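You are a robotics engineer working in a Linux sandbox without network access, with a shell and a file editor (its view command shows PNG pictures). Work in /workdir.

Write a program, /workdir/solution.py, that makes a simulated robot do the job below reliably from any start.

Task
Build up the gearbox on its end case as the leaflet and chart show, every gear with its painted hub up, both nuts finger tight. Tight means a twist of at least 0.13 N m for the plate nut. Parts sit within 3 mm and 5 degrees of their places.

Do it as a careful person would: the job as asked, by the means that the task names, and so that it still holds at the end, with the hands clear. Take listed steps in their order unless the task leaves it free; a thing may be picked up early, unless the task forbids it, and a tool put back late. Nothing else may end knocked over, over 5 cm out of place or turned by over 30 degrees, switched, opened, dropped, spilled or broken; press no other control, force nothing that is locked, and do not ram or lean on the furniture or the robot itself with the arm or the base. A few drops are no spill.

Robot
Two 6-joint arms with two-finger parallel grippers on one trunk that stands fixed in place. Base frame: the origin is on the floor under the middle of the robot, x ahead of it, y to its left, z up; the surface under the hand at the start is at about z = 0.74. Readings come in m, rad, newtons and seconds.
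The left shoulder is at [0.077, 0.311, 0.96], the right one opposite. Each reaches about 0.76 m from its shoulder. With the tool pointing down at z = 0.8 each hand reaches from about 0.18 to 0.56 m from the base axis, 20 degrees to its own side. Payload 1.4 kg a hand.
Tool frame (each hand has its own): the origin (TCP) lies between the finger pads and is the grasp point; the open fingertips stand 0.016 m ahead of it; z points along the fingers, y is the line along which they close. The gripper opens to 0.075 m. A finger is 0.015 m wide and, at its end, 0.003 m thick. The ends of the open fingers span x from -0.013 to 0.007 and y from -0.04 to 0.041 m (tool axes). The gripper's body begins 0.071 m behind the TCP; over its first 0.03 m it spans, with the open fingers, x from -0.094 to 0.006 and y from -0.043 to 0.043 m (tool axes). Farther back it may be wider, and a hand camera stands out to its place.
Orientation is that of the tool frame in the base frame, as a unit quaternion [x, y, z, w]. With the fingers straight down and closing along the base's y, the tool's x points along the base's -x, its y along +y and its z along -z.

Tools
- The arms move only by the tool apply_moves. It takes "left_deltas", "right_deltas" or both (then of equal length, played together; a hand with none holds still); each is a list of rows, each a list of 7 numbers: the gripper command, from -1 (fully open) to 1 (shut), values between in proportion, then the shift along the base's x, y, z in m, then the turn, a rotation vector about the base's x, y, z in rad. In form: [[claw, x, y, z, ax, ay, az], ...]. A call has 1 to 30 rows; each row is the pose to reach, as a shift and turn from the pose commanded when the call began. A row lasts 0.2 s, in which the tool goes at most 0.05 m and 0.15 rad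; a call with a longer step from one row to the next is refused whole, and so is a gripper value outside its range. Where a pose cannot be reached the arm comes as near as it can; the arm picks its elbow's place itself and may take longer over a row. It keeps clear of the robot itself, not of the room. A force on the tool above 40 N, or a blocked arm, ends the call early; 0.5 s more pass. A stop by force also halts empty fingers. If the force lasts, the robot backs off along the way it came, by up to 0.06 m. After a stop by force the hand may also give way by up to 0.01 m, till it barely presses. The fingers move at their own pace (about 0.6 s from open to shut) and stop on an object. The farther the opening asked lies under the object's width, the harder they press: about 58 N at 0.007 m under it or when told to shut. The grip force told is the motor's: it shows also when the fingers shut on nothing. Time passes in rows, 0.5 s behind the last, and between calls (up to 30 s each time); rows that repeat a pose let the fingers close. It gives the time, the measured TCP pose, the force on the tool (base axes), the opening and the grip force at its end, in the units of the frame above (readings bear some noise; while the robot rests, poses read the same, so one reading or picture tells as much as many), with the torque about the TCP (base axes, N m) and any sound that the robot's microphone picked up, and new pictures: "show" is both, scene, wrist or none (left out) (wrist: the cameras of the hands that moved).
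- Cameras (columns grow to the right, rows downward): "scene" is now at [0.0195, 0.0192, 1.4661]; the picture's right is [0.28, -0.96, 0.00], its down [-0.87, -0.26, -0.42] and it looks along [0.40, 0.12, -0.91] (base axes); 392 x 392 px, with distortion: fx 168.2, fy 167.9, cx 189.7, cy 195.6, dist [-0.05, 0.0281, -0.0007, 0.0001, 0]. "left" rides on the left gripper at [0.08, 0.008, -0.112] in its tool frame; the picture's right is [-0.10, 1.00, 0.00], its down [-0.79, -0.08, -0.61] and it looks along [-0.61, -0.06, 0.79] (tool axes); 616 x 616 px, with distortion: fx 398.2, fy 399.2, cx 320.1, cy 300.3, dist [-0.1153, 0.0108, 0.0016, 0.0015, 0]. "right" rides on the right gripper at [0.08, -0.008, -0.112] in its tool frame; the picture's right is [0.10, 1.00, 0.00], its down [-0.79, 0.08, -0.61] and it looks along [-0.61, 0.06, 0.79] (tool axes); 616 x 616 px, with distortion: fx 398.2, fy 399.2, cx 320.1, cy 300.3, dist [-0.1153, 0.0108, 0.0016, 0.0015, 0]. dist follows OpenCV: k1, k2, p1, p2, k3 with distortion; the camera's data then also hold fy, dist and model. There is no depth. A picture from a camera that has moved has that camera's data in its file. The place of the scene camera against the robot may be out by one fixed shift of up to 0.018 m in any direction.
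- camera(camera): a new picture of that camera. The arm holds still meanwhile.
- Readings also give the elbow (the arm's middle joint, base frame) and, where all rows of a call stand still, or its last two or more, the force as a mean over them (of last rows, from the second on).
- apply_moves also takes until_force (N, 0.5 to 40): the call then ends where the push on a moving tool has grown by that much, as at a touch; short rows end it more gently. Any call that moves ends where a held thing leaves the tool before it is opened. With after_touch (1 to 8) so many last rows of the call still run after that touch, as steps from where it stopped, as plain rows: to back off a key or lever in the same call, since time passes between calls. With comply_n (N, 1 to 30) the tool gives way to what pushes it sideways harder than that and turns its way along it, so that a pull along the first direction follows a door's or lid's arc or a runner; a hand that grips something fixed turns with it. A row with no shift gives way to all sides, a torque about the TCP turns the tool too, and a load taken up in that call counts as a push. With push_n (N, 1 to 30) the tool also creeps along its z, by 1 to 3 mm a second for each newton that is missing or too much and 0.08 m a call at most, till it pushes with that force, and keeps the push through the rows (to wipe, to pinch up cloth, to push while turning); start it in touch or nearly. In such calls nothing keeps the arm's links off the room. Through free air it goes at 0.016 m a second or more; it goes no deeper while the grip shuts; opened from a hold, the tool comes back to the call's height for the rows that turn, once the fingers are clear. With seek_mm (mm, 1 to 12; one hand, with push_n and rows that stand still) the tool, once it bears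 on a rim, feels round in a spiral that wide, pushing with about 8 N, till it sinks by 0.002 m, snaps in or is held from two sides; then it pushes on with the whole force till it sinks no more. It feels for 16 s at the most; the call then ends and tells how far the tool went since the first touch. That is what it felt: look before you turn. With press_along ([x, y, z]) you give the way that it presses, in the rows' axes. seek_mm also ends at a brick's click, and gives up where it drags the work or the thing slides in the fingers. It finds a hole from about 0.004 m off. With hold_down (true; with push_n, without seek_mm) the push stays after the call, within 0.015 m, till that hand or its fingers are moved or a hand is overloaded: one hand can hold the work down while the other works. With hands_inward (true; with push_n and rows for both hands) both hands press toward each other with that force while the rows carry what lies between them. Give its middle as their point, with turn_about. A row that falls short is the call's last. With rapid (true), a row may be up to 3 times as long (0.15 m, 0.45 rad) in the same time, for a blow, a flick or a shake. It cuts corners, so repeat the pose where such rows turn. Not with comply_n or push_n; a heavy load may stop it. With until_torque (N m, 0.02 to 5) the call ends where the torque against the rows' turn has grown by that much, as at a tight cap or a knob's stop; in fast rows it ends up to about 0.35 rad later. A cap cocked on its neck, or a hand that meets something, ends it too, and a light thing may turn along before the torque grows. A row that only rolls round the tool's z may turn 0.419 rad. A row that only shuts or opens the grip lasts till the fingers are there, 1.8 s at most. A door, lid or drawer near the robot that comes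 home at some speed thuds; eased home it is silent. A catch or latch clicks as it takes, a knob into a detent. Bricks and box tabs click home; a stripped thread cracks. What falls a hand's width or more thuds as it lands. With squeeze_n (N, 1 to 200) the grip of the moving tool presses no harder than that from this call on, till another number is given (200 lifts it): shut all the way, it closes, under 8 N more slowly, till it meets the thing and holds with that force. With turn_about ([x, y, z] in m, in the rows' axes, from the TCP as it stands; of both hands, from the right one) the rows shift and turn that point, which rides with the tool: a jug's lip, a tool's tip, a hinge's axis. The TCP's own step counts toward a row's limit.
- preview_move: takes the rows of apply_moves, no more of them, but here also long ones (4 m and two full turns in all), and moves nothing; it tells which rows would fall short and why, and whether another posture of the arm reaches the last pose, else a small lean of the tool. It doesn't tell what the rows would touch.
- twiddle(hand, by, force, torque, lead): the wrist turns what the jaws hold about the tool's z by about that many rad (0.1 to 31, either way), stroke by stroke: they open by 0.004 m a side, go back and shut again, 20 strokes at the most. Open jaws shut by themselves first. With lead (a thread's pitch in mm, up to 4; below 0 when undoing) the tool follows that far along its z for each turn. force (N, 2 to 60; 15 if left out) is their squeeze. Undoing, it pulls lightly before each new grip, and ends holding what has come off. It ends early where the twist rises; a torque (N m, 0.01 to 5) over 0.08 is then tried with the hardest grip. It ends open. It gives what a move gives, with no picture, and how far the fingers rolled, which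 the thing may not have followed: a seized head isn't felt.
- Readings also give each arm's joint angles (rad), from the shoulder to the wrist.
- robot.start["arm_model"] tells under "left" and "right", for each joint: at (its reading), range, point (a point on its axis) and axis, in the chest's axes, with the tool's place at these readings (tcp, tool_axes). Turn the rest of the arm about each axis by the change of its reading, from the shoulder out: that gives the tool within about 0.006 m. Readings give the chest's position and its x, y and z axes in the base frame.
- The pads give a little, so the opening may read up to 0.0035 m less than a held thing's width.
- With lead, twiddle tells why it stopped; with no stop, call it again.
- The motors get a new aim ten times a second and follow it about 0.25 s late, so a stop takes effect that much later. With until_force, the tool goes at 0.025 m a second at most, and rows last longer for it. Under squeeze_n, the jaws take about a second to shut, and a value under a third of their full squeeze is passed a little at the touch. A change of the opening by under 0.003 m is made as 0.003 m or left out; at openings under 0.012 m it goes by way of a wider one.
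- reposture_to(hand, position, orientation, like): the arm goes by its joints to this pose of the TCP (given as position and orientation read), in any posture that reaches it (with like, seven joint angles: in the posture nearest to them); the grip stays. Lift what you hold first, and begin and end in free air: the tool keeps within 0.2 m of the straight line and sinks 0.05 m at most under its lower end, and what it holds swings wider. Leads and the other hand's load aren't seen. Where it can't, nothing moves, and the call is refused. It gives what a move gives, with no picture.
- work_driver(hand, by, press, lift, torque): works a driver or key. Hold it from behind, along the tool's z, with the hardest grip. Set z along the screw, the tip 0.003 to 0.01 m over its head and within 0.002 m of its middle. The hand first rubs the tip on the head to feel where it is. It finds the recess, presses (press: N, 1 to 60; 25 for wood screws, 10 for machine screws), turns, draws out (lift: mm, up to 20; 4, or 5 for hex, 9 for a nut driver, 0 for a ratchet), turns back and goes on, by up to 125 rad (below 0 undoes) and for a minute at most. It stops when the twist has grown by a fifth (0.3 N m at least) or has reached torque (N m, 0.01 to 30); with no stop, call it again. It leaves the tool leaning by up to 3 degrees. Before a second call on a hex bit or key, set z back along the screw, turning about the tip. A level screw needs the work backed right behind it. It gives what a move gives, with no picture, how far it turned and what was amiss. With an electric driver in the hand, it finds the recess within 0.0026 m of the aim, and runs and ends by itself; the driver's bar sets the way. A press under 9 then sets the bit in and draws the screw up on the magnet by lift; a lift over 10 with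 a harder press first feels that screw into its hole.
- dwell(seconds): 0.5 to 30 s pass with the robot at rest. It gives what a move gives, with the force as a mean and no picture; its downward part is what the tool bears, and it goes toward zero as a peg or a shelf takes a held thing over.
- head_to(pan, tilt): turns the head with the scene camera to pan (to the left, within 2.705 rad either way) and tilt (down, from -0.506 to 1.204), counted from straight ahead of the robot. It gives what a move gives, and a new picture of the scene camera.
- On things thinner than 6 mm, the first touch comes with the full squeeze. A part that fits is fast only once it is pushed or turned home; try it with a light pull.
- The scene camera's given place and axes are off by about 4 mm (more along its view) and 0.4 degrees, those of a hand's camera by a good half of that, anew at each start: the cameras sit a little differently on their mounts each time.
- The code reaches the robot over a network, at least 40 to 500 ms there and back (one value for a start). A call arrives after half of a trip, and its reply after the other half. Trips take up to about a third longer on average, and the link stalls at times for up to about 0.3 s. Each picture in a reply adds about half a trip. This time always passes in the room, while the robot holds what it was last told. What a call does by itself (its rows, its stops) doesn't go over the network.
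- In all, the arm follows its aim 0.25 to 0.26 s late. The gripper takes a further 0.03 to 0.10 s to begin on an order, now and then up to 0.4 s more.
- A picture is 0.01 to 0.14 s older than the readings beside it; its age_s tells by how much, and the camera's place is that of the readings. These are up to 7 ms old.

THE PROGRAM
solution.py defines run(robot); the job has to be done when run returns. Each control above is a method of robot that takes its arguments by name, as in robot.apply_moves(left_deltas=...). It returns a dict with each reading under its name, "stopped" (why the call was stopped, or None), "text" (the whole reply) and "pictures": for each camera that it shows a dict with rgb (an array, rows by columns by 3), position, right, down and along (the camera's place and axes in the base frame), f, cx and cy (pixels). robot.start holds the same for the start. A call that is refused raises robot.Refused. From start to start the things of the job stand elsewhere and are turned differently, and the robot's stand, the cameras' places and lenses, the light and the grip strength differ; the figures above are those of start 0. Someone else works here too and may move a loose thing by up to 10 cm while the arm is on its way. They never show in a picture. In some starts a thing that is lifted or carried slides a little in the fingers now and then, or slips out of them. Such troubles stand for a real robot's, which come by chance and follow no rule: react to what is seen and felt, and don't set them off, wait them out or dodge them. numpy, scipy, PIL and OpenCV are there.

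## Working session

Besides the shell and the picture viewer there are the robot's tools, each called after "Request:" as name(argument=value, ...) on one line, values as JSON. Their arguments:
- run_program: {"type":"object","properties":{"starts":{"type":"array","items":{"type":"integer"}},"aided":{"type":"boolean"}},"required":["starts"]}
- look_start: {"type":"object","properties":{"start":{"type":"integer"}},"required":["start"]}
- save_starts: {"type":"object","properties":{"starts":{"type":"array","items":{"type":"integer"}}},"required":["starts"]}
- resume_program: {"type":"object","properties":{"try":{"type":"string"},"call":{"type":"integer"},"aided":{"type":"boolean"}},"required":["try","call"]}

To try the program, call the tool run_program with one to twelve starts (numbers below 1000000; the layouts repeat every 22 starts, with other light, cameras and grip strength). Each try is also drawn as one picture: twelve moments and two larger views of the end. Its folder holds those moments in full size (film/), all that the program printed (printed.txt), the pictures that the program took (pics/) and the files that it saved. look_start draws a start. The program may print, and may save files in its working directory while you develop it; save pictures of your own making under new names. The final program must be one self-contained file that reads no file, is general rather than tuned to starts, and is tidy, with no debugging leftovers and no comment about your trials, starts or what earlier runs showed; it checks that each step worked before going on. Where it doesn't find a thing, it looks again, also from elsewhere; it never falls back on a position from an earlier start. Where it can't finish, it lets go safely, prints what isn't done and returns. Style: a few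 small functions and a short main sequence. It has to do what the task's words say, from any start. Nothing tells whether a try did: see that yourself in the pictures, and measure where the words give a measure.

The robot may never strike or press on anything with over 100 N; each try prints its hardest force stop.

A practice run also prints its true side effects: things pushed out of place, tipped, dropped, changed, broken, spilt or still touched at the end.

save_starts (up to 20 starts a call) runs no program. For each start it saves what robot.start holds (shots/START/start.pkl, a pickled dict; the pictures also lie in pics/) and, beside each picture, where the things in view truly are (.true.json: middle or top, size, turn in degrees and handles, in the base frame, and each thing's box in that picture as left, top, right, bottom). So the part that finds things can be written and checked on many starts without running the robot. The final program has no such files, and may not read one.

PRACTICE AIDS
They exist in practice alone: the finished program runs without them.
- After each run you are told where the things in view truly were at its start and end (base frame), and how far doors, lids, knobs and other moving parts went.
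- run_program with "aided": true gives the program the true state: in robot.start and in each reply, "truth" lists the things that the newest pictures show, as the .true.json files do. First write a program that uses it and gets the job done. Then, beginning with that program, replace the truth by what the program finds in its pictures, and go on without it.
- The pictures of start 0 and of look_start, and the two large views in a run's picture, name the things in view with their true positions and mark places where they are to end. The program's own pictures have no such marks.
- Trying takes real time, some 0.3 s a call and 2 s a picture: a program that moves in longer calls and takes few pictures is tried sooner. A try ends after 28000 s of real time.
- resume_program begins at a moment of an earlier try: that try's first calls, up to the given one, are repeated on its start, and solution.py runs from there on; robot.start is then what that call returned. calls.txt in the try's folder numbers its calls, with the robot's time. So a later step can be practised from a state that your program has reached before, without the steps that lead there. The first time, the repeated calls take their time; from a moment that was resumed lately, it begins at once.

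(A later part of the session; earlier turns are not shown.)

```bash
cd /workdir && cat src/i_build.py
```

```text
# ---------------------------------------------------------------- putting parts in their places

PAD = np.array([2, 0, 11]) * MM
STEPS = np.arange(-6, 6.1, 0.6) * MM
LEAD, TIGHT = 0.5 * MM, 0.2


def check_hold(arm):
    """Measures in the newest picture how the part now lies in the fingers: it may have sunk, or swung between the pads."""
    check_grip(arm)
    view, tool = arm.view, arm.view.tool()
    pose = carried(tool, arm.held.pose)
    sinks, swings = spread(np.arange(-8, 10, 0.5) * MM, np.linspace(-0.4, 0.15, 23)).T
    turns = np.outer(swings, tool[1][:, 1])
    slips = np.c_[np.outer(sinks, view.pose[1][:, 1]) + np.cross(turns, pose[0] - placed(tool, PAD)), turns]
    pose, share = arm.held.measure(view, pose, slips, [1.2 * MM] * 3 + [0.02] * 3)
    note('   held %.2f' % share, difference(carried(inverted(tool), pose), arm.held.pose) * 1e3)
    if share > 0.45:
        arm.held.pose = carried(inverted(tool), pose)
    view.hide(arm.held.balls(tool)[:, :3])


def check_case(view, bench):
    """The case's pose as this picture has it."""
    shifts = spread(STEPS, STEPS, STEPS[2::4], [0], [0], [0]) @ block_diag(view.pose[1], np.eye(3)).T
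    covered, capped = bench.seat(RIGHT), bench.seat(MIDDLE) > MIDDLE.foot
    case, share = measure(view, lambda eye: case_outline(eye, covered, capped), bench.case, shifts, [1.5 * MM] * 3 + [0.002] * 3)
    note('   case %.2f' % share, difference(case, bench.case) * 1e3)
    return case if share > 0.3 else bench.case


@dataclass
class Course:
    """How a part in some hold is brought down a post."""
    grip: Grip
    case: tuple
    post: Post

    def at(self, height, turned=0.0):
        """The tool's pose with the part at that height."""
        return holding(self.grip.inner, placed(self.case, [self.post.x, self.post.y, height]), self.grip.yaw + turned)

    def path(self, height, sink, turned=0.0, stir=0.0, count=29):
        """Poses that sink from a height and turn clockwise; stirring feels for the fit."""
        steps = np.linspace(0, 1, count)
        offs = stir * np.sin(np.pi * steps) * np.array([np.cos(6 * np.pi * steps), np.sin(6 * np.pi * steps), 0 * steps])
        return [(position + off, R) for step, off in zip(steps, offs.T)
                for position, R in [self.at(height - sink * step, -turned * step)]]


def hover(arm, bench, post):
    """Holds the part upright over a post and measures both."""
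    kind = arm.held.kind
    site = replace(post_site(bench, kind, post), room=1 * MM)
    for _ in range(4):
        grip = best_grip(arm, kind, arm.held.pose, site)
        if grip.cost == np.inf:
            break
        yaw = grip.yaw + site.swing
        over = holding(grip.inner, bench.at(post, post.top + HOVER), yaw)
        if arm.adrift or length(difference(over, arm.tool()) * [1, 1, 0.3, 0.1, 0.1, 0.1]) > 0.02:
            travel(arm, bench, over, look=False)
        arm.settle(over, look=True)
        keep('over', arm.view, arm.held, bench.case, bench.seat(LEFT))
        check_hold(arm)
        if length(difference(arm.held.pose, grip.inner)[3:]) < 0.08:
            return Course(grip._replace(inner=arm.held.pose, yaw=yaw), check_case(arm.view, bench), post)
    raise Trouble(f"the {kind.name} cannot be brought to its place in this hold")


def enter(arm, bench, post):
    """Lowers the held part till it has gone on a post; where it catches at the mouth, it is stirred gently."""
    for _ in range(4):
        course = hover(arm, bench, post)
        top = course.at(post.top)
        if arm.poise(top, 9 * MM, 1.2 * MM):
            arm.lower(top[0][2] - 7 * MM, 1.5)
            note('   at', difference(arm.tool(), top) * 1e3)
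            if arm.tool()[0][2] > top[0][2] - 8 * MM:
                arm.follow(course.path(post.top - 4 * MM, 6 * MM, stir=3 * MM), push=1)
            off = difference(arm.tool(), top)
            note('   on', off * 1e3, arm.reply[arm.hand + '_force'])
            check_grip(arm)
            if off[2] < -7 * MM and length(off[:2]) < 6 * MM:
                return course
        arm.glide(course.at(post.top + HOVER), 8 * MM)
    raise Trouble(f"the {arm.held.kind.name} did not go on")


def sticking(view, course, kind, seat):
    """How far over its seat a part on a post is seen to stick, and the share of its outline that shows there."""
    x, y, radius, _, top = course.post
    part = Part(kind, carried(course.case, ([x, y, seat], np.eye(3))))
    keep('after', view, [part], course.case)
    view.hide(placed(course.case, np.vstack([arc(x, y, z, radius)[:, :3] for z in (seat + kind.height, top + 0.01)])))
    lifts = spread([0], [0], np.arange(-10, 60, 0.5) * MM, np.linspace(-0.06, 0.06, 7) if kind is PLATE else [0], [0], [0])
    pose, share = part.measure(view, part.pose, lifts, [1 * MM] * 3 + [0] * 3)
    note('   seat %.2f' % share, difference(pose, part.pose) * 1e3)
    return (pose[0][2] - part.pose[0][2]) * (share > 0.6), share


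def thread(arm, bench, post):
    """Puts the held part on its shaft or studs, takes it as far down as the hand can follow, and lets it slide home."""
    part, kind, seat = arm.held, arm.held.kind, bench.seat(post)
    course, spare = enter(arm, bench, post), post_site(bench, kind, post).spare
    fall, stride, push = (5 * MM, 3 * MM, 2) if kind is PLATE else (course.grip.fall, 6 * MM, 0.5)
    for harder in (0, 2, 5):
        arm.glide(course.at(seat + fall), stride, push=push + harder)
        note('   low', difference(arm.tool(), course.at(seat + fall)) * 1e3, arm.reply[arm.hand + '_force'])
        if push + harder > 1:
            arm.glide(arm.tool())
        arm.held = None
        arm.grip(2 * kind.neck + spare, look=True)
        high, share = sticking(arm.view, course, kind, seat)
        if kind is PLATE and share < 0.3:
            arm.grip(0)
            arm.held = part
            raise Trouble("the plate lies askew")
        if high < 4 * MM:
            bench.add(kind, post)
            return arm.glide(course.at(post.top + HOVER), 3 * stride)
        arm.glide(course.at(seat + max(high, fall) + 3 * MM), stride)
        arm.grip(0)
    raise Stuck(f"the {kind.name} does not go down to its seat")


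def start_nut(arm, bench, post):
    """Turns the held nut onto its stud, till a light pull shows that the thread has taken."""
    for _ in range(6):
        course = hover(arm, bench, post)
        top = course.at(post.top)
        arm.poise(top, 8 * MM, 1 * MM)
        arm.lower(top[0][2] - 2 * MM, 0.5)
        arm.follow(course.path(post.top - 1 * MM, LEAD, STROKE, stir=2.5 * MM), push=1)
        low = arm.tool()[0][2]
        arm.glide(course.at(post.top + 13 * MM, -STROKE), 3 * MM)
        check_grip(arm)
        note('   pull %.1f' % ((arm.tool()[0][2] - low) * 1e3))
        if arm.tool()[0][2] - low < 6.5 * MM:
            arm.glide(course.at(post.top - 1.5 * MM, -STROKE), 3 * MM)
            return course
    raise Trouble("the nut did not take its thread")


def screw(arm, bench, post):
    """Runs the held nut down its stud, stroke by stroke, till it is tight; the soft grip cannot overtighten it."""
    course, height = start_nut(arm, bench, post), post.top - 1.5 * MM
    course.grip, arm.held = course.grip._replace(inner=in_hand(NUT, lean_of(course.grip.inner))), None
    for _ in range(45):
        stroke = course.path(max(height, post.foot), LEAD, STROKE, count=17)
        arm.grip(2 * NUT.neck + 16 * MM)
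        if arm.adrift:
            arm.reposture(arm.aim_for(arm.tool()))
        arm.follow(stroke[::-1])
        arm.grip(0, squeeze_n=30)
        note('   stroke %.1f' % (height * 1e3), 'width %.1f' % (arm.opening * 1e3), difference(arm.tool(), stroke[0]) * 1e3)
        if arm.opening < 2 * NUT.neck - 4 * MM:
            arm.grip(2 * NUT.neck + 16 * MM)
            raise Trouble("the nut came off its stud")
        if arm.opening > 2 * NUT.neck + 3 * MM:
            height = max(height, post.foot) + 2 * LEAD
            continue
        arm.follow(stroke, until_torque=TIGHT)
        if "torque" in (arm.reply["stopped"] or "") and height < post.foot + 2 * MM:
            note('   tight', 'width %.1f' % (arm.opening * 1e3), arm.reply[arm.hand + '_ft_torque'], np.degrees(turn_between(arm.tool()[1], stroke[0][1])))
            bench.add(NUT, post)
            arm.grip(2 * NUT.neck + 16 * MM)
            return arm.glide(raised(arm.tool(), 30 * MM), 8 * MM)
        height -= LEAD
    raise Stuck("the nut does not come tight")


def fit(arms, bench, kind, post):
    """Fetches a part and mounts it. After a mishap it is stood down or looked for, and taken in another way."""
    puts, arm, mishaps = put_grips(arms, bench, kind, post), arms[0], 0
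    for _ in range(14 if puts else 0):
        try:
            if arm.held:
                stand_down(arm, bench, puts)
            look_again(arms, bench, np.r_[arm.tool()[0][:2], BENCH])
            ways = list(islice(choices(arms, bench, kind, puts), 1 + mishaps // 2 * 2))
            if not ways:
                bench.forget(*[part for part in bench.parts if part.kind is kind])
                continue
            (take, part, direct), arm = ways[-1], ways[-1][0].arm
            note('  >', kind.name, arm.hand, direct, 'cost %.1f' % take.cost, np.degrees([lean_of(take.inner), take.yaw]), part.pose[0][:2] * 1e3)
            park(arms, bench, but=arm)
            if pick(bench, part, take) and direct:
                return (screw if kind is NUT else thread)(arm, bench, post)
        except Trouble as trouble:
            note(f"Trying again: {trouble}")
            mishaps += 1
    raise Stuck(f"the {kind.name} cannot be brought to its place")


def withdraw(arms, bench):
    """Stands down what is held, lets go and takes the hands clear."""
    for arm, _ in product(arms, range(3)):
        with suppress(Trouble):
            if arm.held:
                stand_down(arm, bench)
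            if arm.gap == 0:
                arm.grip(arm.opening + 10 * MM)
            park([arm], bench)


# ---------------------------------------------------------------- the job

ORDER = [(YELLOW, SHORT), (RED, RIGHT), (WHITE, LEFT), (HUB, RIGHT), (SLEEVE, LEFT), (ORANGE, RIGHT), (YELLOW, LEFT),
         (SLEEVE, RIGHT), (SLEEVE, LEFT), (BLUE, RIGHT), (GREEN, LEFT), (HUB, RIGHT), (SLEEVE, LEFT), (GREEN, RIGHT),
         (BLUE, LEFT), (BEARING, RIGHT), (BEARING, LEFT), (PLATE, MIDDLE), (NUT, STUDS[0]), (NUT, STUDS[1])]


def run(robot):
    arms, bench = [Arm(robot, hand) for hand in LOOKS], None
    try:
        bench = survey(arms)
        for kind, post in ORDER:
            fit(arms, bench, kind, post)
        print("The gearbox is built and both nuts are tight.")
    except Stuck as why:
        print(f"Stopped: {why}. Not fitted:", ", ".join(kind.name for kind, _ in ORDER[len(bench.built) if bench else 0:]))
    if bench:
        withdraw(arms, bench)
```

```bash
cd /workdir && cat src/f_plan.py src/h_work.py
```

```text
# ---------------------------------------------------------------- keeping clear, and choosing grips

def finger_points():
    """Points over one finger's inner and outer face."""
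    points = []
    for z, back in zip(np.linspace(16, -50, 10), (-4, -12, -21, -30, -39, -52, -72, -94, -94, -94)):
        for x in np.linspace(back, 6, int((6 - back) / 10) + 2):
            points += [(x, 0, z), (x, 3 + (16 - z) * 0.3 * np.interp(x, (back, 0), (0.3 if z > -35 else 1, 1)), z)]
    return np.array(points) * MM


FINGER_SKIN = finger_points()
# Balls that fill the gripper's body, its camera and the wrist: x, y, z, radius.
BODY = np.r_[np.c_[spread(np.linspace(-88, 0, 9), np.linspace(-39, 39, 7), [-68, -86]), np.full(126, 7)],
             [(-44, 0, z, 36) for z in (-115, -140, -166)],
             [(x, y, z, 14) for x, z in ((25, -120), (50, -120), (84, -116), (84, -124)) for y in (-10, 10)]] * MM
# Where each hand rests: x, y, z of the tool, heading and lean in degrees.
RESTS = {1: (0.25, 0.52, 1.0, 5, 3), -1: (0.25, -0.34, 1.0, 0, 3)}
LEANS = np.radians([-20, -10, 0, 10, 20, 25, 30, 35, 40, 44, 48, 51, 54, 57])


def balls(side, pose, q, gap):
    """The hand and forearm as balls (x, y, z, radius) in the base frame."""
    skin = np.vstack(fingers(FINGER_SKIN, gap))
    elbow, wrist, palm = linkage(side, q)[1][2:5]
    limb = np.r_[np.linspace(elbow, wrist, 6), [(wrist + palm) / 2]]
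    return np.c_[np.r_[placed(pose, np.r_[skin, BODY[:, :3]]), limb], np.r_[np.zeros(len(skin)), BODY[:, 3], [0.042] * 7]]


def clearance(side, balls, obstacles):
    """The least room between an arm's balls and upright cylinders (x, y, radius, top), the other arm at rest, or the bench."""
    other = np.linspace(SHOULDER[:2] * [1, -side], RESTS[-side][:2], 5)
    obstacles = np.r_[obstacles, [(x, y, 0.11, 0.6) for x, y in other]]
    near = obstacles[cdist(obstacles[:, :2], balls[::9, :2]).min(1) < 0.16]
    beside, above = cdist(balls[:, :2], near[:, :2]) - near[:, 2], balls[:, 2:3] - BENCH - near[:, 3]
    room = np.hypot(np.maximum(beside, 0), np.maximum(above, 0)) + np.minimum(np.maximum(beside, above), 0)
    room = np.minimum(room.min(1, initial=1.0), np.where(balls[:, 3] > 0, balls[:, 2] - BENCH, 1.0))
    return (room - balls[:, 3]).min()


def in_hand(kind, lean):
    """A part's pose in the tool's frame when it is held with this lean, the fingertips on its floor."""
    R = facing(0, lean)
    corner = np.array([3.5 * (lean - 0.9), 0, max(0, -9.5 * lean)]) * MM + UP * kind.floor
    return inverted((corner - R @ [5.5 * MM, 0, 16 * MM], R))


def makeshift(kind, lean):
    """A hold that only serves to take a part from an awkward place: across the plate, or short of a far part's middle."""
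    change = (np.zeros(3), rot_z(np.pi / 2)) if kind is PLATE else (np.array([3 * MM * (lean > 0.6), 0, 0]), np.eye(3))
    return carried(in_hand(kind, lean), change)


def thickness(kind, inner):
    """How thick a part is between the jaws."""
    return 56 * MM if kind is PLATE and abs(inner[1][1, 0]) > 0.7 else 2 * kind.neck


def lean_of(inner):
    return np.arctan2(-inner[1][0, 2], -inner[1][2, 2])


def holding(inner, place, yaw):
    """The tool's pose at which a held part stands upright at a place."""
    return carried((place, rot_z(yaw)), inverted(inner))


@dataclass
class Site:
    """Where a part is taken or left, at one of the `yaws` if any are given. The jaws open by `spare`; the hand comes
    down by `rise`, may stop short by one of the `falls`, turns by `swing` either way, and needs `room` all round."""
    place: np.ndarray
    obstacles: np.ndarray
    spare: float
    yaws: tuple = ()
    rise: float = 40 * MM
    falls: tuple = (0.0,)
    swing: float = 0.0
    room: float = 3 * MM


Grip = namedtuple("Grip", "cost arm inner yaw fall")


def cheapest(grips):
    return min(grips, key=lambda grip: grip.cost)


def strain(arm, pose):
    """How awkward a pose is for the arm."""
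    q = arm.model.readings_for(pose)
    return 0.05 / slack(q) + (q[4] - np.pi / 2) ** 2 + 0.1 * q[5] ** 2 if slack(q) > 0.05 else np.inf


def best_grip(arm, kind, inner, site):
    """The best heading for an arm that holds a part so at a site; its cost is infinite if there is none."""
    tries, best, gap = [], Grip(np.inf, arm, inner, 0, 0), thickness(kind, inner) + site.spare
    for yaw in site.yaws or bearing_of(site.place - arm.model.shoulder) + np.radians(np.arange(-105, 106, 7.5)):
        poses = [holding(inner, site.place, yaw + by) for by in {-site.swing, 0, site.swing}]
        cost = max(strain(arm, raised(pose, by)) for pose in poses for by in (0, site.rise))
        tries.append((cost + 2.5 * (lean_of(inner) - 0.4) ** 2, yaw, poses))
    for (cost, yaw, poses), fall in product(sorted(tries, key=lambda t: t[0]), site.falls):
        if cost + 20 * fall < best.cost:
            room = min(clearance(arm.side, balls(arm.side, low, arm.model.readings_for(low), gap), site.obstacles)
                       for low in (raised(pose, fall) for pose in poses))
            if room > site.room:
                best = cheapest([best, Grip(cost + 20 * fall + max(0, 1 - room / 0.01) ** 2 * 2, arm, inner, yaw, fall)])
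    return best


def grips(arms, kind, site, hold=in_hand, leans=LEANS):
    """The possible ways to hold a part at a site, the best first."""
    ways = [best_grip(arm, kind, hold(kind, lean), site) for arm in arms for lean in leans]
    return sorted((grip for grip in ways if grip.cost < np.inf), key=lambda grip: grip.cost)


def route(arm, pose, obstacles):
    """Commands for a way to a pose that rises over everything in between, and the least room along it."""
    start, best = arm.tool(), (-1.0, None)
    for height, draw in spread([0.965, 1.0, 1.04], [0, 0.08, 0.16]):
        tops = []
        for position, R in (start, pose):
            out = (position - arm.model.shoulder) * [1, 1, 0]
            back = min(draw, max(length(out) - 0.35, 0)) * out / length(out)
            tops.append((np.r_[(position - back)[:2], max(height, position[2])], R))
        up, down = ([arm.aim_for(p) for p in arm.line(*leg, 0.035)] for leg in ((start, tops[0]), (tops[1], pose)))
        aims, room = arm.through(up[1:] + down[:1] + down), 20 * MM
        for q in aims[len(arm.through(up[1:2])) - 1:]:
            tool = arm.model.tool(q + arm.droop(q, arm.load()))
            ends = min(length(tool[0] - end[0]) for end in (start, pose))
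            body = np.vstack([balls(arm.side, tool, q, arm.opening)] + ([arm.held.balls(tool)] if arm.held else []))
            room = min(room, clearance(arm.side, body, obstacles) + max(0, 20 * MM - ends / 4))
        best = max(best, (room, aims), key=lambda b: b[0])
        if room > 19 * MM:
            break
    return best


# ---------------------------------------------------------------- taking parts and standing them down

HOVER, STROKE = 14 * MM, np.radians(120)


def travel(arm, bench, pose, look=True):
    """Takes the hand over everything to a pose, and there a picture."""
    if arm.adrift:
        arm.glide(raised(arm.tool(), max(0.96 - arm.tool()[0][2], 0)), 0.035)
        arm.reposture(arm.aim)
    room, aims = route(arm, pose, bench.obstacles())
    if room < 19 * MM:
        note('  room', room * 1e3)
    if room < 0:
        raise Trouble(f"the {arm.hand} arm has no free way")
    done = arm.play(aims + aims[-1:], look)
    check_grip(arm)
    if not done:
        raise Trouble(f"the {arm.hand} arm was stopped on its way")
    if look:
        orient(arm, bench)


def check_grip(arm):
    if arm.held and arm.opening < thickness(arm.held.kind, arm.held.pose) - 7 * MM:
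        kind, arm.held = arm.held.kind, None
        raise Trouble(f"the {kind.name} slipped out")


def park(arms, bench, but=None):
    """Takes the arms to their resting places."""
    for arm in arms:
        rest = look_pose(*LOOKS[arm.hand][-1])
        if arm is not but:
            if length(arm.tool()[0] - rest[0]) > 0.04:
                travel(arm, bench, rest, look=False)
            arm.adrift = True


def orient(arm, bench):
    """Places the arm's newest picture on the map."""
    view, clear = arm.view, arm.view.clear.copy()
    bench.hide_case(view)
    if arm.held:
        view.hide(arm.held.balls(view.tool())[:, :3])
    before = view.tool()
    count = locate(view, bench.grains)
    view.clear = clear
    note('   loc', count, difference(view.tool(), before) * 1e3)


def lengthwise(pose):
    return tuple(bearing_of(pose[1][:, 0]) + np.array([0, np.pi]))


def loose_site(bench, part, room=3 * MM):
    return Site(part.pose[0], bench.obstacles(part), 12 * MM, lengthwise(part.pose) if part.kind is PLATE else (), room=room)


def post_site(bench, kind, post):
    seat = bench.seat(post)
    site = Site(bench.at(post, seat), bench.obstacles(), 10 * MM, rise=post.top + HOVER - seat)
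    if kind is PLATE:
        return replace(site, spare=6 * MM, yaws=lengthwise(bench.case), falls=(10 * MM,))
    if kind is NUT:
        return replace(site, spare=16 * MM, swing=STROKE / 2)
    return replace(site, falls=tuple(np.arange(4 * MM, np.clip(post.top - seat - 10 * MM, 5 * MM, 55 * MM), 8 * MM)))


def put_grips(arms, bench, kind, post):
    """The ways to hold a part on its post; if possible only those in which the hand's camera sees it well."""
    site = post_site(bench, kind, post)
    return grips(arms, kind, site, leans=LEANS[3:8]) or grips(arms, kind, site)


def through_grips(bench, part, puts):
    """Grips on a loose part whose hold also serves for one of the grips `puts`, each with the cost of both."""
    site = loose_site(bench, part)
    takes = [(best_grip(put.arm, part.kind, put.inner, site), put) for put in puts]
    return [take._replace(cost=take.cost + put.cost) for take, put in takes if take.cost < np.inf]


def choices(arms, bench, kind, puts):
    """Ways to take a part of a kind, the handiest first: the grip, the part, and whether the hold serves to mount it."""
    tiers = ((lambda part: through_grips(bench, part, puts), True),
             (lambda part: grips(arms, kind, loose_site(bench, part)), False),
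             (lambda part: grips(arms, kind, loose_site(bench, part, -2 * MM), makeshift, np.radians(np.arange(-20, 58, 1.5))), False))
    for takes, direct in tiers:
        ways = [(take, part, direct) for part in bench.parts if part.kind is kind for take in takes(part)]
        yield from sorted(ways, key=lambda way: way[0].cost)


def inspect(arm, bench, part, grip):
    """Measures a loose part from close by; gives the grip that fits it as it lies."""
    turns = {NUT: np.radians(np.arange(-30, 30, 6)), PLATE: np.radians(np.arange(-3, 3.1, 1))}.get(part.kind, [0])
    level = spread(*[np.arange(-16, 17) * MM] * 2, [0], [0], [0], turns)
    try:
        travel(arm, bench, raised(holding(grip.inner, part.pose[0], grip.yaw), 40 * MM))
        keep('see', arm.view, part)
        moves = np.r_[level, level @ block_diag(arm.view.pose[1], np.eye(3)).T]
        pose, share = part.measure(arm.view, part.pose, moves, [3 * MM, 3 * MM, 1.5 * MM, 0, 0, 0.05])
        note('   see %.2f' % share, difference(pose, part.pose) * 1e3)
        if share < 0.3:
            raise Trouble(f"the {part.kind.name} is not where it was")
    except Trouble:
        bench.forget(part)
        raise
    part.pose = pose
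    square = replace(loose_site(bench, part, 0), yaws=(part.squared(grip.yaw),))
    fits = part.kind is not NUT or best_grip(arm, NUT, grip.inner, square).cost < np.inf
    return grip._replace(yaw=square.yaws[0]) if fits else grip


def pick(bench, part, grip):
    """Takes a loose part, after a close look at it; True if the hold is as deep as it was meant to be."""
    arm, kind, width = grip.arm, part.kind, thickness(part.kind, grip.inner)
    arm.gap = width + 12 * MM
    grip = inspect(arm, bench, part, grip)
    low = holding(grip.inner, part.pose[0], grip.yaw)
    for _ in range(4):
        arm.land(low, 0.4 if kind in (NUT, PLATE) else 1)
        note('   landed', difference(arm.tool(), low) * 1e3)
        if abs(arm.tool()[0][2] - low[0][2] - 0.3 * MM) < 2.5 * MM:
            break
    arm.grip(0, squeeze_n=200)
    bench.parts.remove(part)
    high = arm.tool()[0][2] - low[0][2]
    note('   down', difference(arm.tool(), low) * 1e3, 'width %.1f' % (arm.opening * 1e3), arm.reply[arm.hand + '_force'])
    if abs(arm.opening - width + 1.0 * MM) > 3 * MM or high > 9 * MM:
        arm.grip(width + 12 * MM)
        raise Trouble(f"the {kind.name} was not gripped well")
    position, R = carried(inverted(arm.tool()), (part.pose[0], rot_z(part.squared(grip.yaw))))
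    arm.held = Part(kind, (position * [1, 0, 1], R))
    return high < 4 * MM


def stand_down(arm, bench, puts=()):
    """Stands the held part on a free place from which one of the grips `puts` can fetch it."""
    kind, inner, ways = arm.held.kind, arm.held.pose, []
    handy = [0.38, 0.15 * (puts[0].arm if puts else arm).side, BENCH]
    for pose in sorted(bench.free_places(kind), key=lambda pose: length(pose[0] - handy)):
        leave = best_grip(arm, kind, inner, loose_site(bench, Part(kind, pose)))
        if leave.cost < np.inf:
            fetch = min((take.cost for take in through_grips(bench, Part(kind, pose), puts[:4])), default=99)
            ways.append((leave.cost + fetch, leave, pose))
            if sum(way[0] < 99 for way in ways) == 8 or len(ways) == 40:
                break
    if not ways:
        raise Trouble(f"there is no place for the {kind.name}")
    _, leave, pose = min(ways, key=lambda way: way[0])
    low = holding(inner, pose[0], leave.yaw)
    note('   stand', pose[0] * 1e3, np.degrees(leave.yaw))
    travel(arm, bench, raised(low, 25 * MM), look=False)
    arm.settle(low, 12 * MM)
    arm.lower(low[0][2], 1)
    position, R = carried(arm.tool(), inner)
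    bench.parts.append(Part(kind, standing(position, bearing_of(R[:, 0]))))
    arm.held = None
    arm.grip(thickness(kind, inner) + 12 * MM)
    arm.glide(raised(low, 30 * MM))


def look_again(arms, bench, near):
    """Looks for what is missing: first round a place, then all over the bench."""
    sights = sorted(zip(bench.grains, [(arm, look) for arm in arms for look in LOOKS[arm.hand]]),
                    key=lambda sight: length(sight[0].view.pose[0] - near) + 1 - sight[0].view.sees(near[None])[0])
    views = []
    for batch, least in ((sights[:2], 0.35), (sights[2:5], 0.25), (sights[5:], 0.08)):
        if not bench.missing():
            return
        for _, (arm, look) in sorted(batch, key=lambda sight: sight[1][0].side):
            park(arms, bench, but=arm)
            arm.gap = FULL_OPENING
            travel(arm, bench, look_pose(*look))
            bench.hide_case(arm.view)
            views.append(arm.view)
        keep('look', views, bench)
        bench.search(views, least)
```

```bash
cd /workdir && cat src/d_find.py src/g_bench.py
```

```text
# ---------------------------------------------------------------- finding things

def band(inner, outer):
    return lambda x, y: (inner ** 2 <= x * x + y * y) & (x * x + y * y <= outer ** 2)


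def frame(inner, outer):
    return lambda x, y: ~((abs(x) < inner[0]) & (abs(y) < inner[1])) & (abs(x) < outer[0]) & (abs(y) < outer[1])


def twin(shape, apart):
    return lambda x, y: shape(x, abs(y) - apart)


@dataclass(frozen=True)
class Kind:
    """A kind of part: it is held by its neck, above its floor. Its looks are (height, colour class, area) in mm."""
    name: str
    radius: float
    height: float
    neck: float
    floor: float
    mass: float
    looks: tuple


def gear(paint, teeth):
    neck, floor, face = (15, 10, (10, "grey", band(17, teeth - 2))) if teeth > 20 else (teeth, 0, (5, "grey", band(14, 18)))
    return Kind(paint + " gear", (teeth + 1) * MM, 20 * MM, neck * MM, floor * MM, teeth ** 2 * 2.9e-4,
                ((20, paint, band(12.4, 14.8)), (20, "dark", band(0, 8)), (5, "wood", band(teeth + 7, teeth + 13)), face))


WHITE, YELLOW, GREEN, BLUE, ORANGE, RED = (gear(paint, teeth) for paint, teeth in (
    ("white", 18), ("yellow", 23), ("green", 27), ("blue", 31), ("orange", 35), ("red", 40)))
PAINTED = YELLOW, GREEN, BLUE, ORANGE, RED
SLEEVE = Kind("sleeve", 14 * MM, 10 * MM, 14 * MM, 0, 0.02,
              ((10, "dark", band(10.8, 13.2)), (5, "wood", band(19, 25))))
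HUB = Kind("brass hub", 28 * MM, 10 * MM, 28 * MM, 0, 0.15,
           ((10, "grey", band(12.5, 18.5)), (10, "brass", band(21.5, 26.5)), (5, "wood", band(34, 40))))
BEARING = Kind("bearing", 21 * MM, 12 * MM, 21 * MM, 0, 0.08,
               ((12.5, "pink", band(14.5, 18)), (12.5, "grey", band(10.8, 12)), (5, "wood", band(27, 33))))
NUT = Kind("nut", 11 * MM, 13 * MM, 8.5 * MM, 4.5 * MM, 0.02,
           ((12.5, "dark", band(0, 3.5)), (12.5, "brass", band(6.3, 8.3)), (12.5, "lit", band(6.3, 8.3)),
            (5, "wood", band(14, 18)), (5, "wood", band(16, 22))))
PLATE = Kind("plate", 112 * MM, 10 * MM, 7.5 * MM, 3.5 * MM, 0.25,
             ((10, "grey", frame((22, 54), (27, 106))), (5, "wood", twin(band(0, 14), 29)),
              (5, "wood", frame((34, 114), (42, 122)))))
CASE = Kind("case", 150 * MM, 163 * MM, 0, 0, 0,
            ((5, "dark", frame((62, 118), (76, 126))), (5, "wood", frame((84, 134), (94, 144))),
             (20, "grey", frame((0, 0), (35, 90)))))


def ramp(values, low, high):
    return np.clip((values - low) / (high - low), 0, 1)


def colour_class(colours, name):
    """From 0 to 1: how well each colour fits the class of that name."""
    if name == "wood":
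        return woodiness(colours)
    hue, saturation, value = cv2.split(cv2.cvtColor(colours, cv2.COLOR_RGB2HSV))

    def tinted(middle, width, least):
        near = ramp(abs((hue - middle + 180) % 360 - 180), width * 1.4, width * 0.8)
        return near * ramp(saturation, least - 0.1, least + 0.05) * ramp(value, 0.15, 0.3)

    if name in PAINTS:
        return tinted(*PAINTS[name])
    pale = ramp(saturation, 0.36, 0.22)
    if name == "brass":
        golden = tinted(50, 16, 0.15) * ramp(value, 0.3, 0.45) * (1 - 0.8 * woodiness(colours))
        return np.maximum(golden, pale * ramp(value, 0.8, 1.0))
    return {"dark": ramp(value, 0.55, 0.35), "lit": ramp(value, 0.35, 0.55), "white": pale * ramp(value, 0.45, 0.65),
            "grey": np.maximum(pale, ramp(value, 0.4, 0.25))}[name]


PAINTS = {"red": (0, 12, 0.45), "pink": (0, 22, 0.25), "orange": (24, 10, 0.35), "yellow": (54, 10, 0.35),
          "green": (135, 35, 0.3), "blue": (220, 30, 0.3)}


class Plan:
    """The colour classes on the bench as seen from above, fused over views."""

    def __init__(self, views, low, high, cell):
        self.views, self.low, self.cell, self.open = views, np.array(low), cell, 1.0
        self.shape, self.layers = tuple(((high - self.low) / cell).astype(int)), {}

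    def sights(self, height):
        """Each view with the part of the grid that it covers, the pixels there and how well they are seen."""
        for view in self.views:
            first, last = (np.clip(((c - self.low) / self.cell).astype(int), 0, self.shape) for c in view.footprint())
            if (last > first + 1).all():
                corner, eye = self.low + first * self.cell, view.pose[0] - UP * BENCH
                pixels = view.from_above(corner, last - first, self.cell, height * MM)
                x, y = (np.float32(corner[k] - eye[k] + self.cell * np.arange(last[k] - first[k])) for k in (0, 1))
                near = 1 / (x[:, None] ** 2 + y ** 2 + np.float32(eye[2] ** 2))
                weight = view.sample(view.clear, pixels) * near * near * near * np.float32(0.1 * eye[2] ** 4)
                yield view, np.s_[first[0]:last[0], first[1]:last[1]], pixels, weight

    def layer(self, height, name):
        """A colour class at that height, and how well each cell is seen."""
        if (height, name) not in self.layers:
            total, seen = np.zeros((2, *self.shape), np.float32)
            for view, part, pixels, weight in self.sights(height):
                total[part] += view.sample(colour_class(view.colours()[:PALM_ROW], name), pixels) * weight
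                seen[part] += weight
            self.layers[height, name] = np.uint8([255 * total / (seen + 1e-9), 255 * np.minimum(seen / 0.02, 1)])
        return self.layers[height, name] / np.float32(255)

    def scores(self, kind, yaw=0.0):
        """From 0 to 1 for each cell: how much it looks like the middle of such a thing."""
        reach = int((kind.radius + 16 * MM) / self.cell)
        steps = np.arange(-reach, reach + 1) * self.cell / MM
        x, y = (spread(steps, steps) @ rot_z(yaw)[:2, :2]).T
        score = 1.0
        for height, name, area in kind.looks:
            kernel = area(x, y).reshape(len(steps), -1).astype(np.float32)
            share, seen = self.layer(height, name)
            fits, seen = (cv2.filter2D(image, -1, kernel / kernel.sum()) for image in (share * seen, seen))
            score = score * np.clip(fits / np.maximum(seen, 0.4 if name == "wood" else 0.7), 0, 1)
        return score

    def cells(self, points):
        """Column and row of these places."""
        return np.rint((np.asarray(points)[..., :2] - self.low) / self.cell).astype(np.int32)[..., ::-1]

    def places(self, mask):
        return self.low + np.argwhere(mask) * self.cell

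    def bare(self):
        """Where the bench top is seen to be bare."""
        wood, seen = self.layer(5, "wood")
        return (wood * seen > 0.8).astype(np.uint8)

    def bench(self):
        """The outline of the largest stretch of bench top, as corners."""
        _, labels, stats, _ = cv2.connectedComponentsWithStats(cv2.morphologyEx(self.bare(), cv2.MORPH_OPEN, disc(0.01 / self.cell)))
        return cv2.convexHull(self.places(labels == 1 + stats[1:, -1].argmax()).astype(np.float32))[:, 0]

    def within(self, outline, taken=(), doubtful=()):
        """Keeps later finds inside an outline and off the discs (x, y, radius) that are taken."""
        self.open = cv2.fillConvexPoly(np.zeros(self.shape, np.float32), self.cells(outline), 1)
        for discs, weight in ((doubtful, 0.5), (taken, 0)):
            for x, y, radius in discs:
                cv2.circle(self.open, self.cells((x, y)).tolist(), int(radius / self.cell), weight, -1)
        return self

    def find(self, kind, count=1, yaws=(0.0,)):
        """The best places for such things, as (score, position, yaw)."""
        all_scores = np.array([self.scores(kind, yaw) for yaw in yaws])
        scores, found = all_scores.max(0) * self.open, []
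        for _ in range(count):
            at, score = peak(scores)
            row, column = np.rint(at).astype(int)
            found.append((score, self.low + at * self.cell, yaws[all_scores[:, row, column].argmax()]))
            cv2.circle(scores, (int(column), int(row)), int(1.5 * kind.radius / self.cell), 0, -1)
        return found


# ---------------------------------------------------------------- measuring by edges

def arc(x, y, z, radius, middle=0.0, half=np.pi, count=28):
    """Points on a level circle, each with the edge's direction there."""
    a = middle + half * (2 * (np.arange(count) + 0.5) / count - 1)
    return np.c_[x + radius * np.cos(a), y + radius * np.sin(a), z + 0 * a, -np.sin(a), np.cos(a), 0 * a]


def segment(a, b, count):
    a, b = np.array(a), np.array(b)
    return np.c_[a + (b - a) * ((np.arange(count) + 0.5) / count)[:, None], np.tile((b - a) / length(b - a), (count, 1))]


def bearing_of(vector):
    return np.arctan2(vector[1], vector[0])


def flanks(x, y, low, high, radius, eye, count):
    """The two upright edges of a cylinder, as seen from `eye`."""
    way = eye[:2] - (x, y)
    angles = bearing_of(way) + np.arccos(min(1, radius / length(way))) * np.array([-1, 1])
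    feet = np.c_[x + radius * np.cos(angles), y + radius * np.sin(angles)]
    return np.vstack([segment([*foot, low], [*foot, high], count) for foot in feet])


def rectangle(half_x, half_y, z, count):
    corners = np.array([[-1, -1, 1], [1, -1, 1], [1, 1, 1], [-1, 1, 1]]) * [half_x, half_y, z]
    return np.vstack([segment(a, b, count) for a, b in zip(corners, np.roll(corners, -1, 0))])


def block_outline(half_x, half_y, height, eye):
    """The outline of a flat block: its foot on the sides that face the eye, its top on the others."""
    edges = rectangle(half_x, half_y, height, 20)
    edges[np.cross(eye - edges[:, :3], edges[:, 3:])[:, 2] > 0, 2] = 0
    return edges


def trace(view, image, points, directions, reach):
    """The strongest edge near each point: its pixel, its normal, and whether there is one."""
    pixels = view.project(points)
    along = view.project(points + directions * 1e-4) - pixels
    along /= length(along)[:, None] + 1e-12
    normals, steps = along[:, ::-1] * [-1, 1], np.arange(-reach - 1, reach + 1.1, 0.5)
    profile = sum(view.sample(image, (pixels + k * along)[:, None] + normals[:, None] * steps[:, None]) for k in (-1, 0, 1))
    slope, steps = length(profile[:, 2:] - profile[:, :-2]) / 3, steps[1:-1]
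    crests = np.where(slope[:, 1:-1] >= np.maximum(slope[:, :-2], slope[:, 2:]), slope[:, 1:-1], 0)
    best = (crests * np.exp(-0.8 * (steps[1:-1] / reach) ** 2)).argmax(1) + 1
    before, top, after = (slope[np.arange(len(best)), best + k] for k in (-1, 0, 1))
    offset = steps[best] + np.clip((before - after) / (2 * (before - 2 * top + after) - 1e-9), -1, 1) / 2
    return pixels + normals * offset[:, None], normals, view.sees(points) & (crests.max(1) > 0.025)


def fit_edges(views, outline, pose, doubt, reaches, paint=False):
    """Shifts and turns a thing, within `doubt`, till its outline lies on edges; gives its pose and the share that does."""
    x, doubt = np.zeros(6), np.array(doubt) + 1e-6
    for reach in reaches:
        now, found = shifted(pose, x), []
        for view in views:
            edges = outline(placed(inverted(now), view.pose[0]))
            pixels, normals, good = trace(view, view.contrasts(paint), placed(now, edges[:, :3]), edges[:, 3:] @ now[1].T, reach)
            found.append((view, edges[good, :3], pixels[good], normals[good]))

        def misses(by):
            moved = shifted(pose, by)
            return np.concatenate([((v.project(placed(moved, p)) - at) * n).sum(1) for v, p, at, n in found])

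        for _ in range(4):
            miss, slopes = jacobian(misses, x)
            weight = 1 / (1 + (miss / (reach / 4)) ** 2)
            x -= np.linalg.solve((slopes.T * weight) @ slopes + np.diag(doubt ** -2.0),
                                 slopes.T @ (weight * miss) + x / doubt ** 2)
    now = shifted(pose, x)
    shown = sum(v.sees(placed(now, outline(placed(inverted(now), v.pose[0]))[:, :3])).sum() for v in views)
    return now, (abs(misses(x)) < 0.8).sum() / max(shown, 12)


def standing(position, yaw=0.0, height=0.0):
    return np.r_[position[:2], BENCH + height], rot_z(yaw)


Post = namedtuple("Post", "x y radius foot top")


def post(*sizes):
    return Post(*np.array(sizes) * MM)


SHORT, LEFT, RIGHT = post(-35.5, 49.5, 9.9, 30, 54), post(0, 29, 9.9, 30, 157), post(0, -29, 9.9, 30, 157)
PILLARS = [post(0, y, 11, 20, 143) for y in (92, -92)]
STUDS = [post(0, y, 4.9, 153, 163) for y in (92, -92)]
MIDDLE = post(0, 0, 0, 143, 163)


def case_outline(eye, covered=0.0, capped=False):
    """The case's edges; the long shafts are hidden up to the height `covered`, the pillars' tops if it is capped."""
    edges, cap = [block_outline(78 * MM, 128 * MM, 8 * MM, eye)], np.eye(6)[2] * MIDDLE.foot
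    for x, y, radius, foot, top in (LEFT, RIGHT):
        edges += [arc(x, y, top, 7.85 * MM), flanks(x, y, np.clip(covered, 70 * MM, top - 4 * MM), top - 3 * MM, radius, eye, 12)]
    edges += [arc(x, y, top, 4 * MM, count=14) for x, y, _, _, top in STUDS]
    if capped:
        edges += [part_outline(PLATE, eye - cap[:3]) + cap]
    else:
        edges += [arc(x, y, top, 10 * MM, bearing_of(eye[:2] - (x, y)), 2.2) for x, y, _, _, top in PILLARS]
    return np.vstack(edges + ([] if covered > SHORT.top else [arc(SHORT.x, SHORT.y, SHORT.top, 7.85 * MM)]))


def part_outline(kind, eye):
    """A part's edges in its own frame: the origin under its middle, z up."""
    near = bearing_of(eye)

    def ring(z, radius, side=0, half=np.pi, y=0):
        return arc(0, y * MM, z * MM, radius * MM, near + side * np.pi, half, int(9 * half))

    if kind is PLATE:
        holes = [ring(10, radius, y=y) for y, radius in ((29, 21.35), (-29, 21.35), (92, 5.15), (-92, 5.15))]
        return np.vstack([block_outline(28 * MM, 108 * MM, kind.height, eye)] + holes)
    if kind is NUT:
        corners = arc(0, 0, kind.height, kind.neck / np.cos(np.pi / 6), np.pi / 6, count=6)[:, :3]
        sides = [segment(a, b, 5) for a, b in zip(corners, np.roll(corners, -1, 0))]
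        sides += [segment(c * [1, 1, 0.3], c * [1, 1, 0.85], 5) for c in corners if np.cos(bearing_of(c) - near) > -0.45]
        return np.vstack(sides + [ring(13, 5), ring(0, 11, 0, 1)] + [ring(1.3, 11.55, side, 0.9) for side in (0.45, -0.45)])
    steep = eye[2] - kind.height > 0.1 * length(eye)
    if kind is SLEEVE:
        wall, edges = (1, 9, 13.9), [ring(10, 13.1, 1, 1.2), ring(0.1, 13.8, 0, 1.3), ring(10, 11.2, 0, 0.7)]
        edges += [ring(0.8, 10.2, 1, 0.7)] if eye[2] > 0.55 * length(eye) else []
    elif kind is HUB:
        wall, edges = (0, 10, 28), [ring(10, 28, 1, 1.5), ring(0, 27.8, 0, 1), ring(10, 11.2), ring(10, 20), ring(10, 27.9, 0, 1.5)]
    elif kind is BEARING:
        wall, edges = (1, 11, 21), [ring(12, 20, 1, 1.1), ring(0.65, 21, 0, 1.2), ring(12, 13.25), ring(12, 17.9), ring(11, 10.2, 1, 1.2)]
    else:
        bore = [ring(20, 10.5, 0, 1.2), ring(19.2, 10.25, 1, 1.5)] if kind is WHITE else [ring(20, 12.1)]
        wall, edges = (12.5, 19.5, 15.2), [ring(20, 15.1, 1, 1.4), ring(11.4, 15.2, 0, 1.3)] + bore
    return np.vstack(edges[:None if steep else 2] + [flanks(0, 0, *np.array(wall) * MM, eye, 6)])


def likeliest(view, outline, pose, moves, paint):
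    """The one of these shifts and turns of a thing that puts its outline on the most edges."""
    edges = outline(placed(inverted(pose), view.pose[0]))
    points, ways = edges[:, :3] @ pose[1].T, edges[:, 3:] @ pose[1].T
    along = view.project(pose[0] + points + ways * 1e-4) - view.project(pose[0] + points)
    along /= length(along)[:, None] + 1e-12
    moved = points @ Rotation.from_rotvec(moves[:, 3:]).as_matrix().transpose(0, 2, 1) + (pose[0] + moves[:, :3])[:, None]
    pixels = view.project(moved.reshape(-1, 3)).reshape(len(moves), -1, 2)
    image = cv2.GaussianBlur(view.contrasts(paint), (0, 0), 0.8) / 8
    across, down = (view.sample(cv2.Sobel(image, -1, *way) * view.clear[..., None], pixels) for way in ((1, 0), (0, 1)))
    slope = length(down * along[:, :1] - across * along[:, 1:])
    return shifted(pose, moves[np.tanh(slope / 0.025).mean(1).argmax()])


def measure(view, outline, pose, moves, doubt, paint=False):
    """Where a thing lies in a close picture, at or near this pose, and the share of its outline that was found."""
    stayed = fit_edges([view], outline, pose, doubt, (4, 3, 2), paint)
    moved = fit_edges([view], outline, likeliest(view, outline, pose, moves, paint), np.array(doubt) * 2, (3, 2, 2), paint)
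    return moved if moved[1] > max(stayed[1] + 0.1, 0.48) else stayed


# ---------------------------------------------------------------- what lies where

STOCK = {PLATE: 1, WHITE: 1, YELLOW: 2, GREEN: 2, BLUE: 2, ORANGE: 1, RED: 1, BEARING: 2, HUB: 2, SLEEVE: 4, NUT: 2}
AREA = (0.12, -0.55), (0.9, 0.9)
REACH = cv2.convexHull(np.float32(np.vstack([arc(SHOULDER[0], y, 0, 0.76)[:, :2] for y in (SHOULDER[1], -SHOULDER[1])])))[:, 0]
# The robot's own trunk and the feet of its arms, with room to spare, as cylinders: x, y, radius, top over the bench.
TRUNK = [(0.13, y, 0.05, 0.14) for y in np.linspace(-0.41, 0.41, 28)] + [(0.06, y, 0.09, 0.27) for y in (0.3, -0.3)]
# Looks over the bench: x, y, z of the tool, heading and lean in degrees. The last one is the arm's resting place.
LOOKS = {"left": [(0.42, 0.54, 1.0, 15, 20), (0.36, 0.50, 0.98, 60, 5), (0.40, 0.40, 0.98, -45, 20), (0.44, 0.30, 1.0, 0, 22),
                  (0.44, 0.12, 1.0, -25, 20), (0.36, 0.24, 0.98, -90, 8), (0.25, 0.20, 1.0, -5, 0), RESTS[1]],
         "right": [(0.43, -0.34, 1.0, -5, 20), (0.34, -0.28, 0.98, -55, 5), (0.40, -0.22, 0.98, 55, 20), (0.45, -0.12, 1.0, 0, 22),
                   (0.42, 0.02, 1.0, 25, 20), (0.35, -0.08, 0.98, 100, 8), (0.25, -0.06, 1.0, 10, 0), RESTS[-1]]}


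def look_pose(x, y, z, heading, lean):
    return np.array([x, y, z]), facing(np.radians(heading), np.radians(lean))


@dataclass(eq=False)
class Part:
    """A part with its pose: in the base frame, or in the tool's while it is held."""
    kind: Kind
    pose: tuple

    def cylinders(self):
        x, y, z = self.pose[0] - UP * BENCH
        if self.kind is PLATE:
            spots = placed(self.pose, spread([-18 * MM, 0, 18 * MM], np.linspace(-98, 98, 15) * MM, [0]))
            return [(x, y, 12 * MM, z + PLATE.height) for x, y, _ in spots]
        return [(x, y, self.kind.radius, z + 10 * MM), (x, y, min(self.kind.neck, 15 * MM), z + self.kind.height)]

    def squared(self, yaw):
        """The nearest heading at which the jaws meet its flats, if it has any."""
        step = {PLATE: np.pi, NUT: np.pi / 3}.get(self.kind)
        return yaw + (bearing_of(self.pose[1][:, 0]) - yaw + step / 2) % step - step / 2 if step else yaw

    def hull(self):
        """Points round the part, in its own frame."""
        if self.kind is PLATE:
            return np.vstack([rectangle(28 * MM, 108 * MM, z, 12)[:, :3] for z in (0, PLATE.height)])
        rings = (0, self.kind.radius), (10 * MM, self.kind.radius), (self.kind.height, self.kind.neck)
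        return np.vstack([arc(0, 0, z, radius, count=16)[:, :3] for z, radius in rings])

    def measure(self, view, pose, moves, doubt):
        return measure(view, lambda eye: part_outline(self.kind, eye), pose, moves, doubt, self.kind in PAINTED)

    def balls(self, tool):
        points = placed(carried(tool, self.pose), self.hull())
        return np.c_[points, np.zeros(len(points))]


class Bench:
    """The map of the bench, the case, the loose parts and whatever else stands in the way."""

    def __init__(self, views):
        self.grains = calibrate(views)
        plan = Plan(views, *AREA, 3 * MM)
        self.outline = cv2.intersectConvexConvex(plan.bench(), REACH)[1][:, 0]
        score, position, yaw = plan.within(self.outline).find(CASE, 1, np.radians(np.arange(-14, 15, 2)))[0]
        if score < 0.25:
            raise Trouble("the end case is not in sight")
        self.case = fit_edges(views, case_outline, standing(position, yaw), [0.01, 0.01, 0, 0, 0, 0.05], (8, 5, 3, 2))[0]
        self.parts, self.built, self.duds = [], [], []
        for view in views:
            self.hide_case(view)
        self.search(views)
        self.walls = self.find_walls(plan)

    def at(self, post, height=0.0):
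        """The place on a post's axis at that height over the bench."""
        return placed(self.case, np.r_[post[:2], height])

    def hide_case(self, view):
        for post in (LEFT, RIGHT, *PILLARS, *STUDS):
            view.hide(placed(self.case, np.vstack([arc(*post[:2], z, post[2] + 2 * MM)[:, :3] for z in post[3:]])))

    def taken(self, but=None):
        return [c[:3] for part in self.parts if part is not but for c in part.cylinders()] + [c[:3] for c in self.case_cylinders()]

    def missing(self):
        """How many parts of each kind are unaccounted for."""
        return Counter(STOCK) - Counter(part.kind for part in self.parts + self.built)

    def forget(self, *parts):
        """Gives up parts that are not where they seemed to be."""
        self.parts = [part for part in self.parts if part not in parts]
        self.duds += parts

    def search(self, views, least=0.2):
        """Adds the missing parts that these views show."""
        coarse, fine = Plan(views, *AREA, 3 * MM), Plan(views, *AREA, 1.25 * MM)
        for kind, count in self.missing().items():
            plan, yaws = (coarse, np.radians(np.arange(-90, 90, 3))) if kind is PLATE else (fine, (0.0,))
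            duds = [(*part.pose[0][:2], 12 * MM) for part in self.duds if part.kind is kind]
            for score, position, yaw in plan.within(self.outline, self.taken(), duds).find(kind, count, yaws):
                note('   found', kind.name, '%.2f' % score, position * 1e3)
                if score > least:
                    self.parts.append(Part(kind, standing(position, yaw)))

    def find_walls(self, plan):
        """Whatever stands at the back of the bench, as a row of cylinders on the first cells that hide its top."""
        wood, seen = plan.layer(5, "wood")
        hidden = ((wood < 0.3) & (seen > 0.5)).astype(np.uint8)
        for x, y, radius in self.taken():
            cv2.circle(hidden, plan.cells((x, y)).tolist(), int((radius + 15 * MM) / plan.cell), 0, -1)
        hidden = cv2.morphologyEx(hidden, cv2.MORPH_OPEN, disc(4))
        hidden[:plan.cells(self.case[0])[1] + 30] = 0
        feet = [plan.low + plan.cell * np.array([hidden[:, k].argmax(), k]) for k in range(0, plan.shape[1], 5) if hidden[:, k].any()]
        return [(x + 0.02 + back, y, 0.02, top) for x, y in feet for back, top in ((0, 0.05), (0.008, 0.12), (0.02, 0.27))]

    def case_cylinders(self):
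        rim = [(x, y, 9 * MM, 13 * MM) for x, y in rectangle(70 * MM, 120 * MM, 0, 16)[:, :2]]
        body = [(x, y, 40 * MM, 21 * MM) for x, y in spread([-0.02, 0.02], np.linspace(-0.075, 0.075, 5))]
        posts = [(x, y, radius, top) for x, y, radius, _, top in (SHORT, LEFT, RIGHT, *PILLARS, *STUDS)]
        return [(*self.at(np.array(c))[:2], *c[2:]) for c in rim + body + posts]

    def obstacles(self, but=None):
        parts = [c for part in self.parts + self.built if part is not but for c in part.cylinders()]
        return np.array(TRUNK + self.walls + self.case_cylinders() + parts)

    def free_places(self, kind):
        """Poses on the bench that leave room round such a part."""
        obstacles, spots = self.obstacles(), spread(np.arange(0.2, 0.6, 0.025), np.arange(-0.4, 0.6, 0.025))
        for spot, yaw in product(spots, np.radians(np.arange(0, 180, 22.5)) if kind is PLATE else [0.0]):
            own = np.array(Part(kind, standing(spot, yaw)).cylinders())
            room = cdist(own[:, :2], obstacles[:, :2]) - obstacles[:, 2] - own[:, 2:3]
            if room.min() > 20 * MM and all(cv2.pointPolygonTest(self.outline, c[:2], True) > c[2] + 0.03 for c in own):
                yield standing(spot, yaw)

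    def seat(self, post):
        """The height at which the next part on a post comes to rest."""
        below = [part for part in self.built if length((part.pose[0] - self.at(post))[:2]) < 5 * MM]
        return post.foot + sum(part.kind.height for part in below)

    def add(self, kind, post):
        self.built.append(Part(kind, (self.at(post, self.seat(post)), self.case[1])))


def survey(arms):
    """Each hand looks over its side of the bench and comes to rest; if the case does not show, again from elsewhere."""
    for arm in arms:
        arm.reposture(arm.aim_for(look_pose(*LOOKS[arm.hand][-1])))
    for higher in (0, 0.03, -0.02):
        with suppress(Trouble):
            views = []
            for arm in arms:
                for look in LOOKS[arm.hand]:
                    aims = arm.between(arm.aim, arm.aim_for(raised(look_pose(*look), higher)))
                    arm.play(aims + aims[-1:] * 2, look=True)
                    views.append(arm.view)
            return Bench(views)
    raise Stuck("the end case was not found")
```

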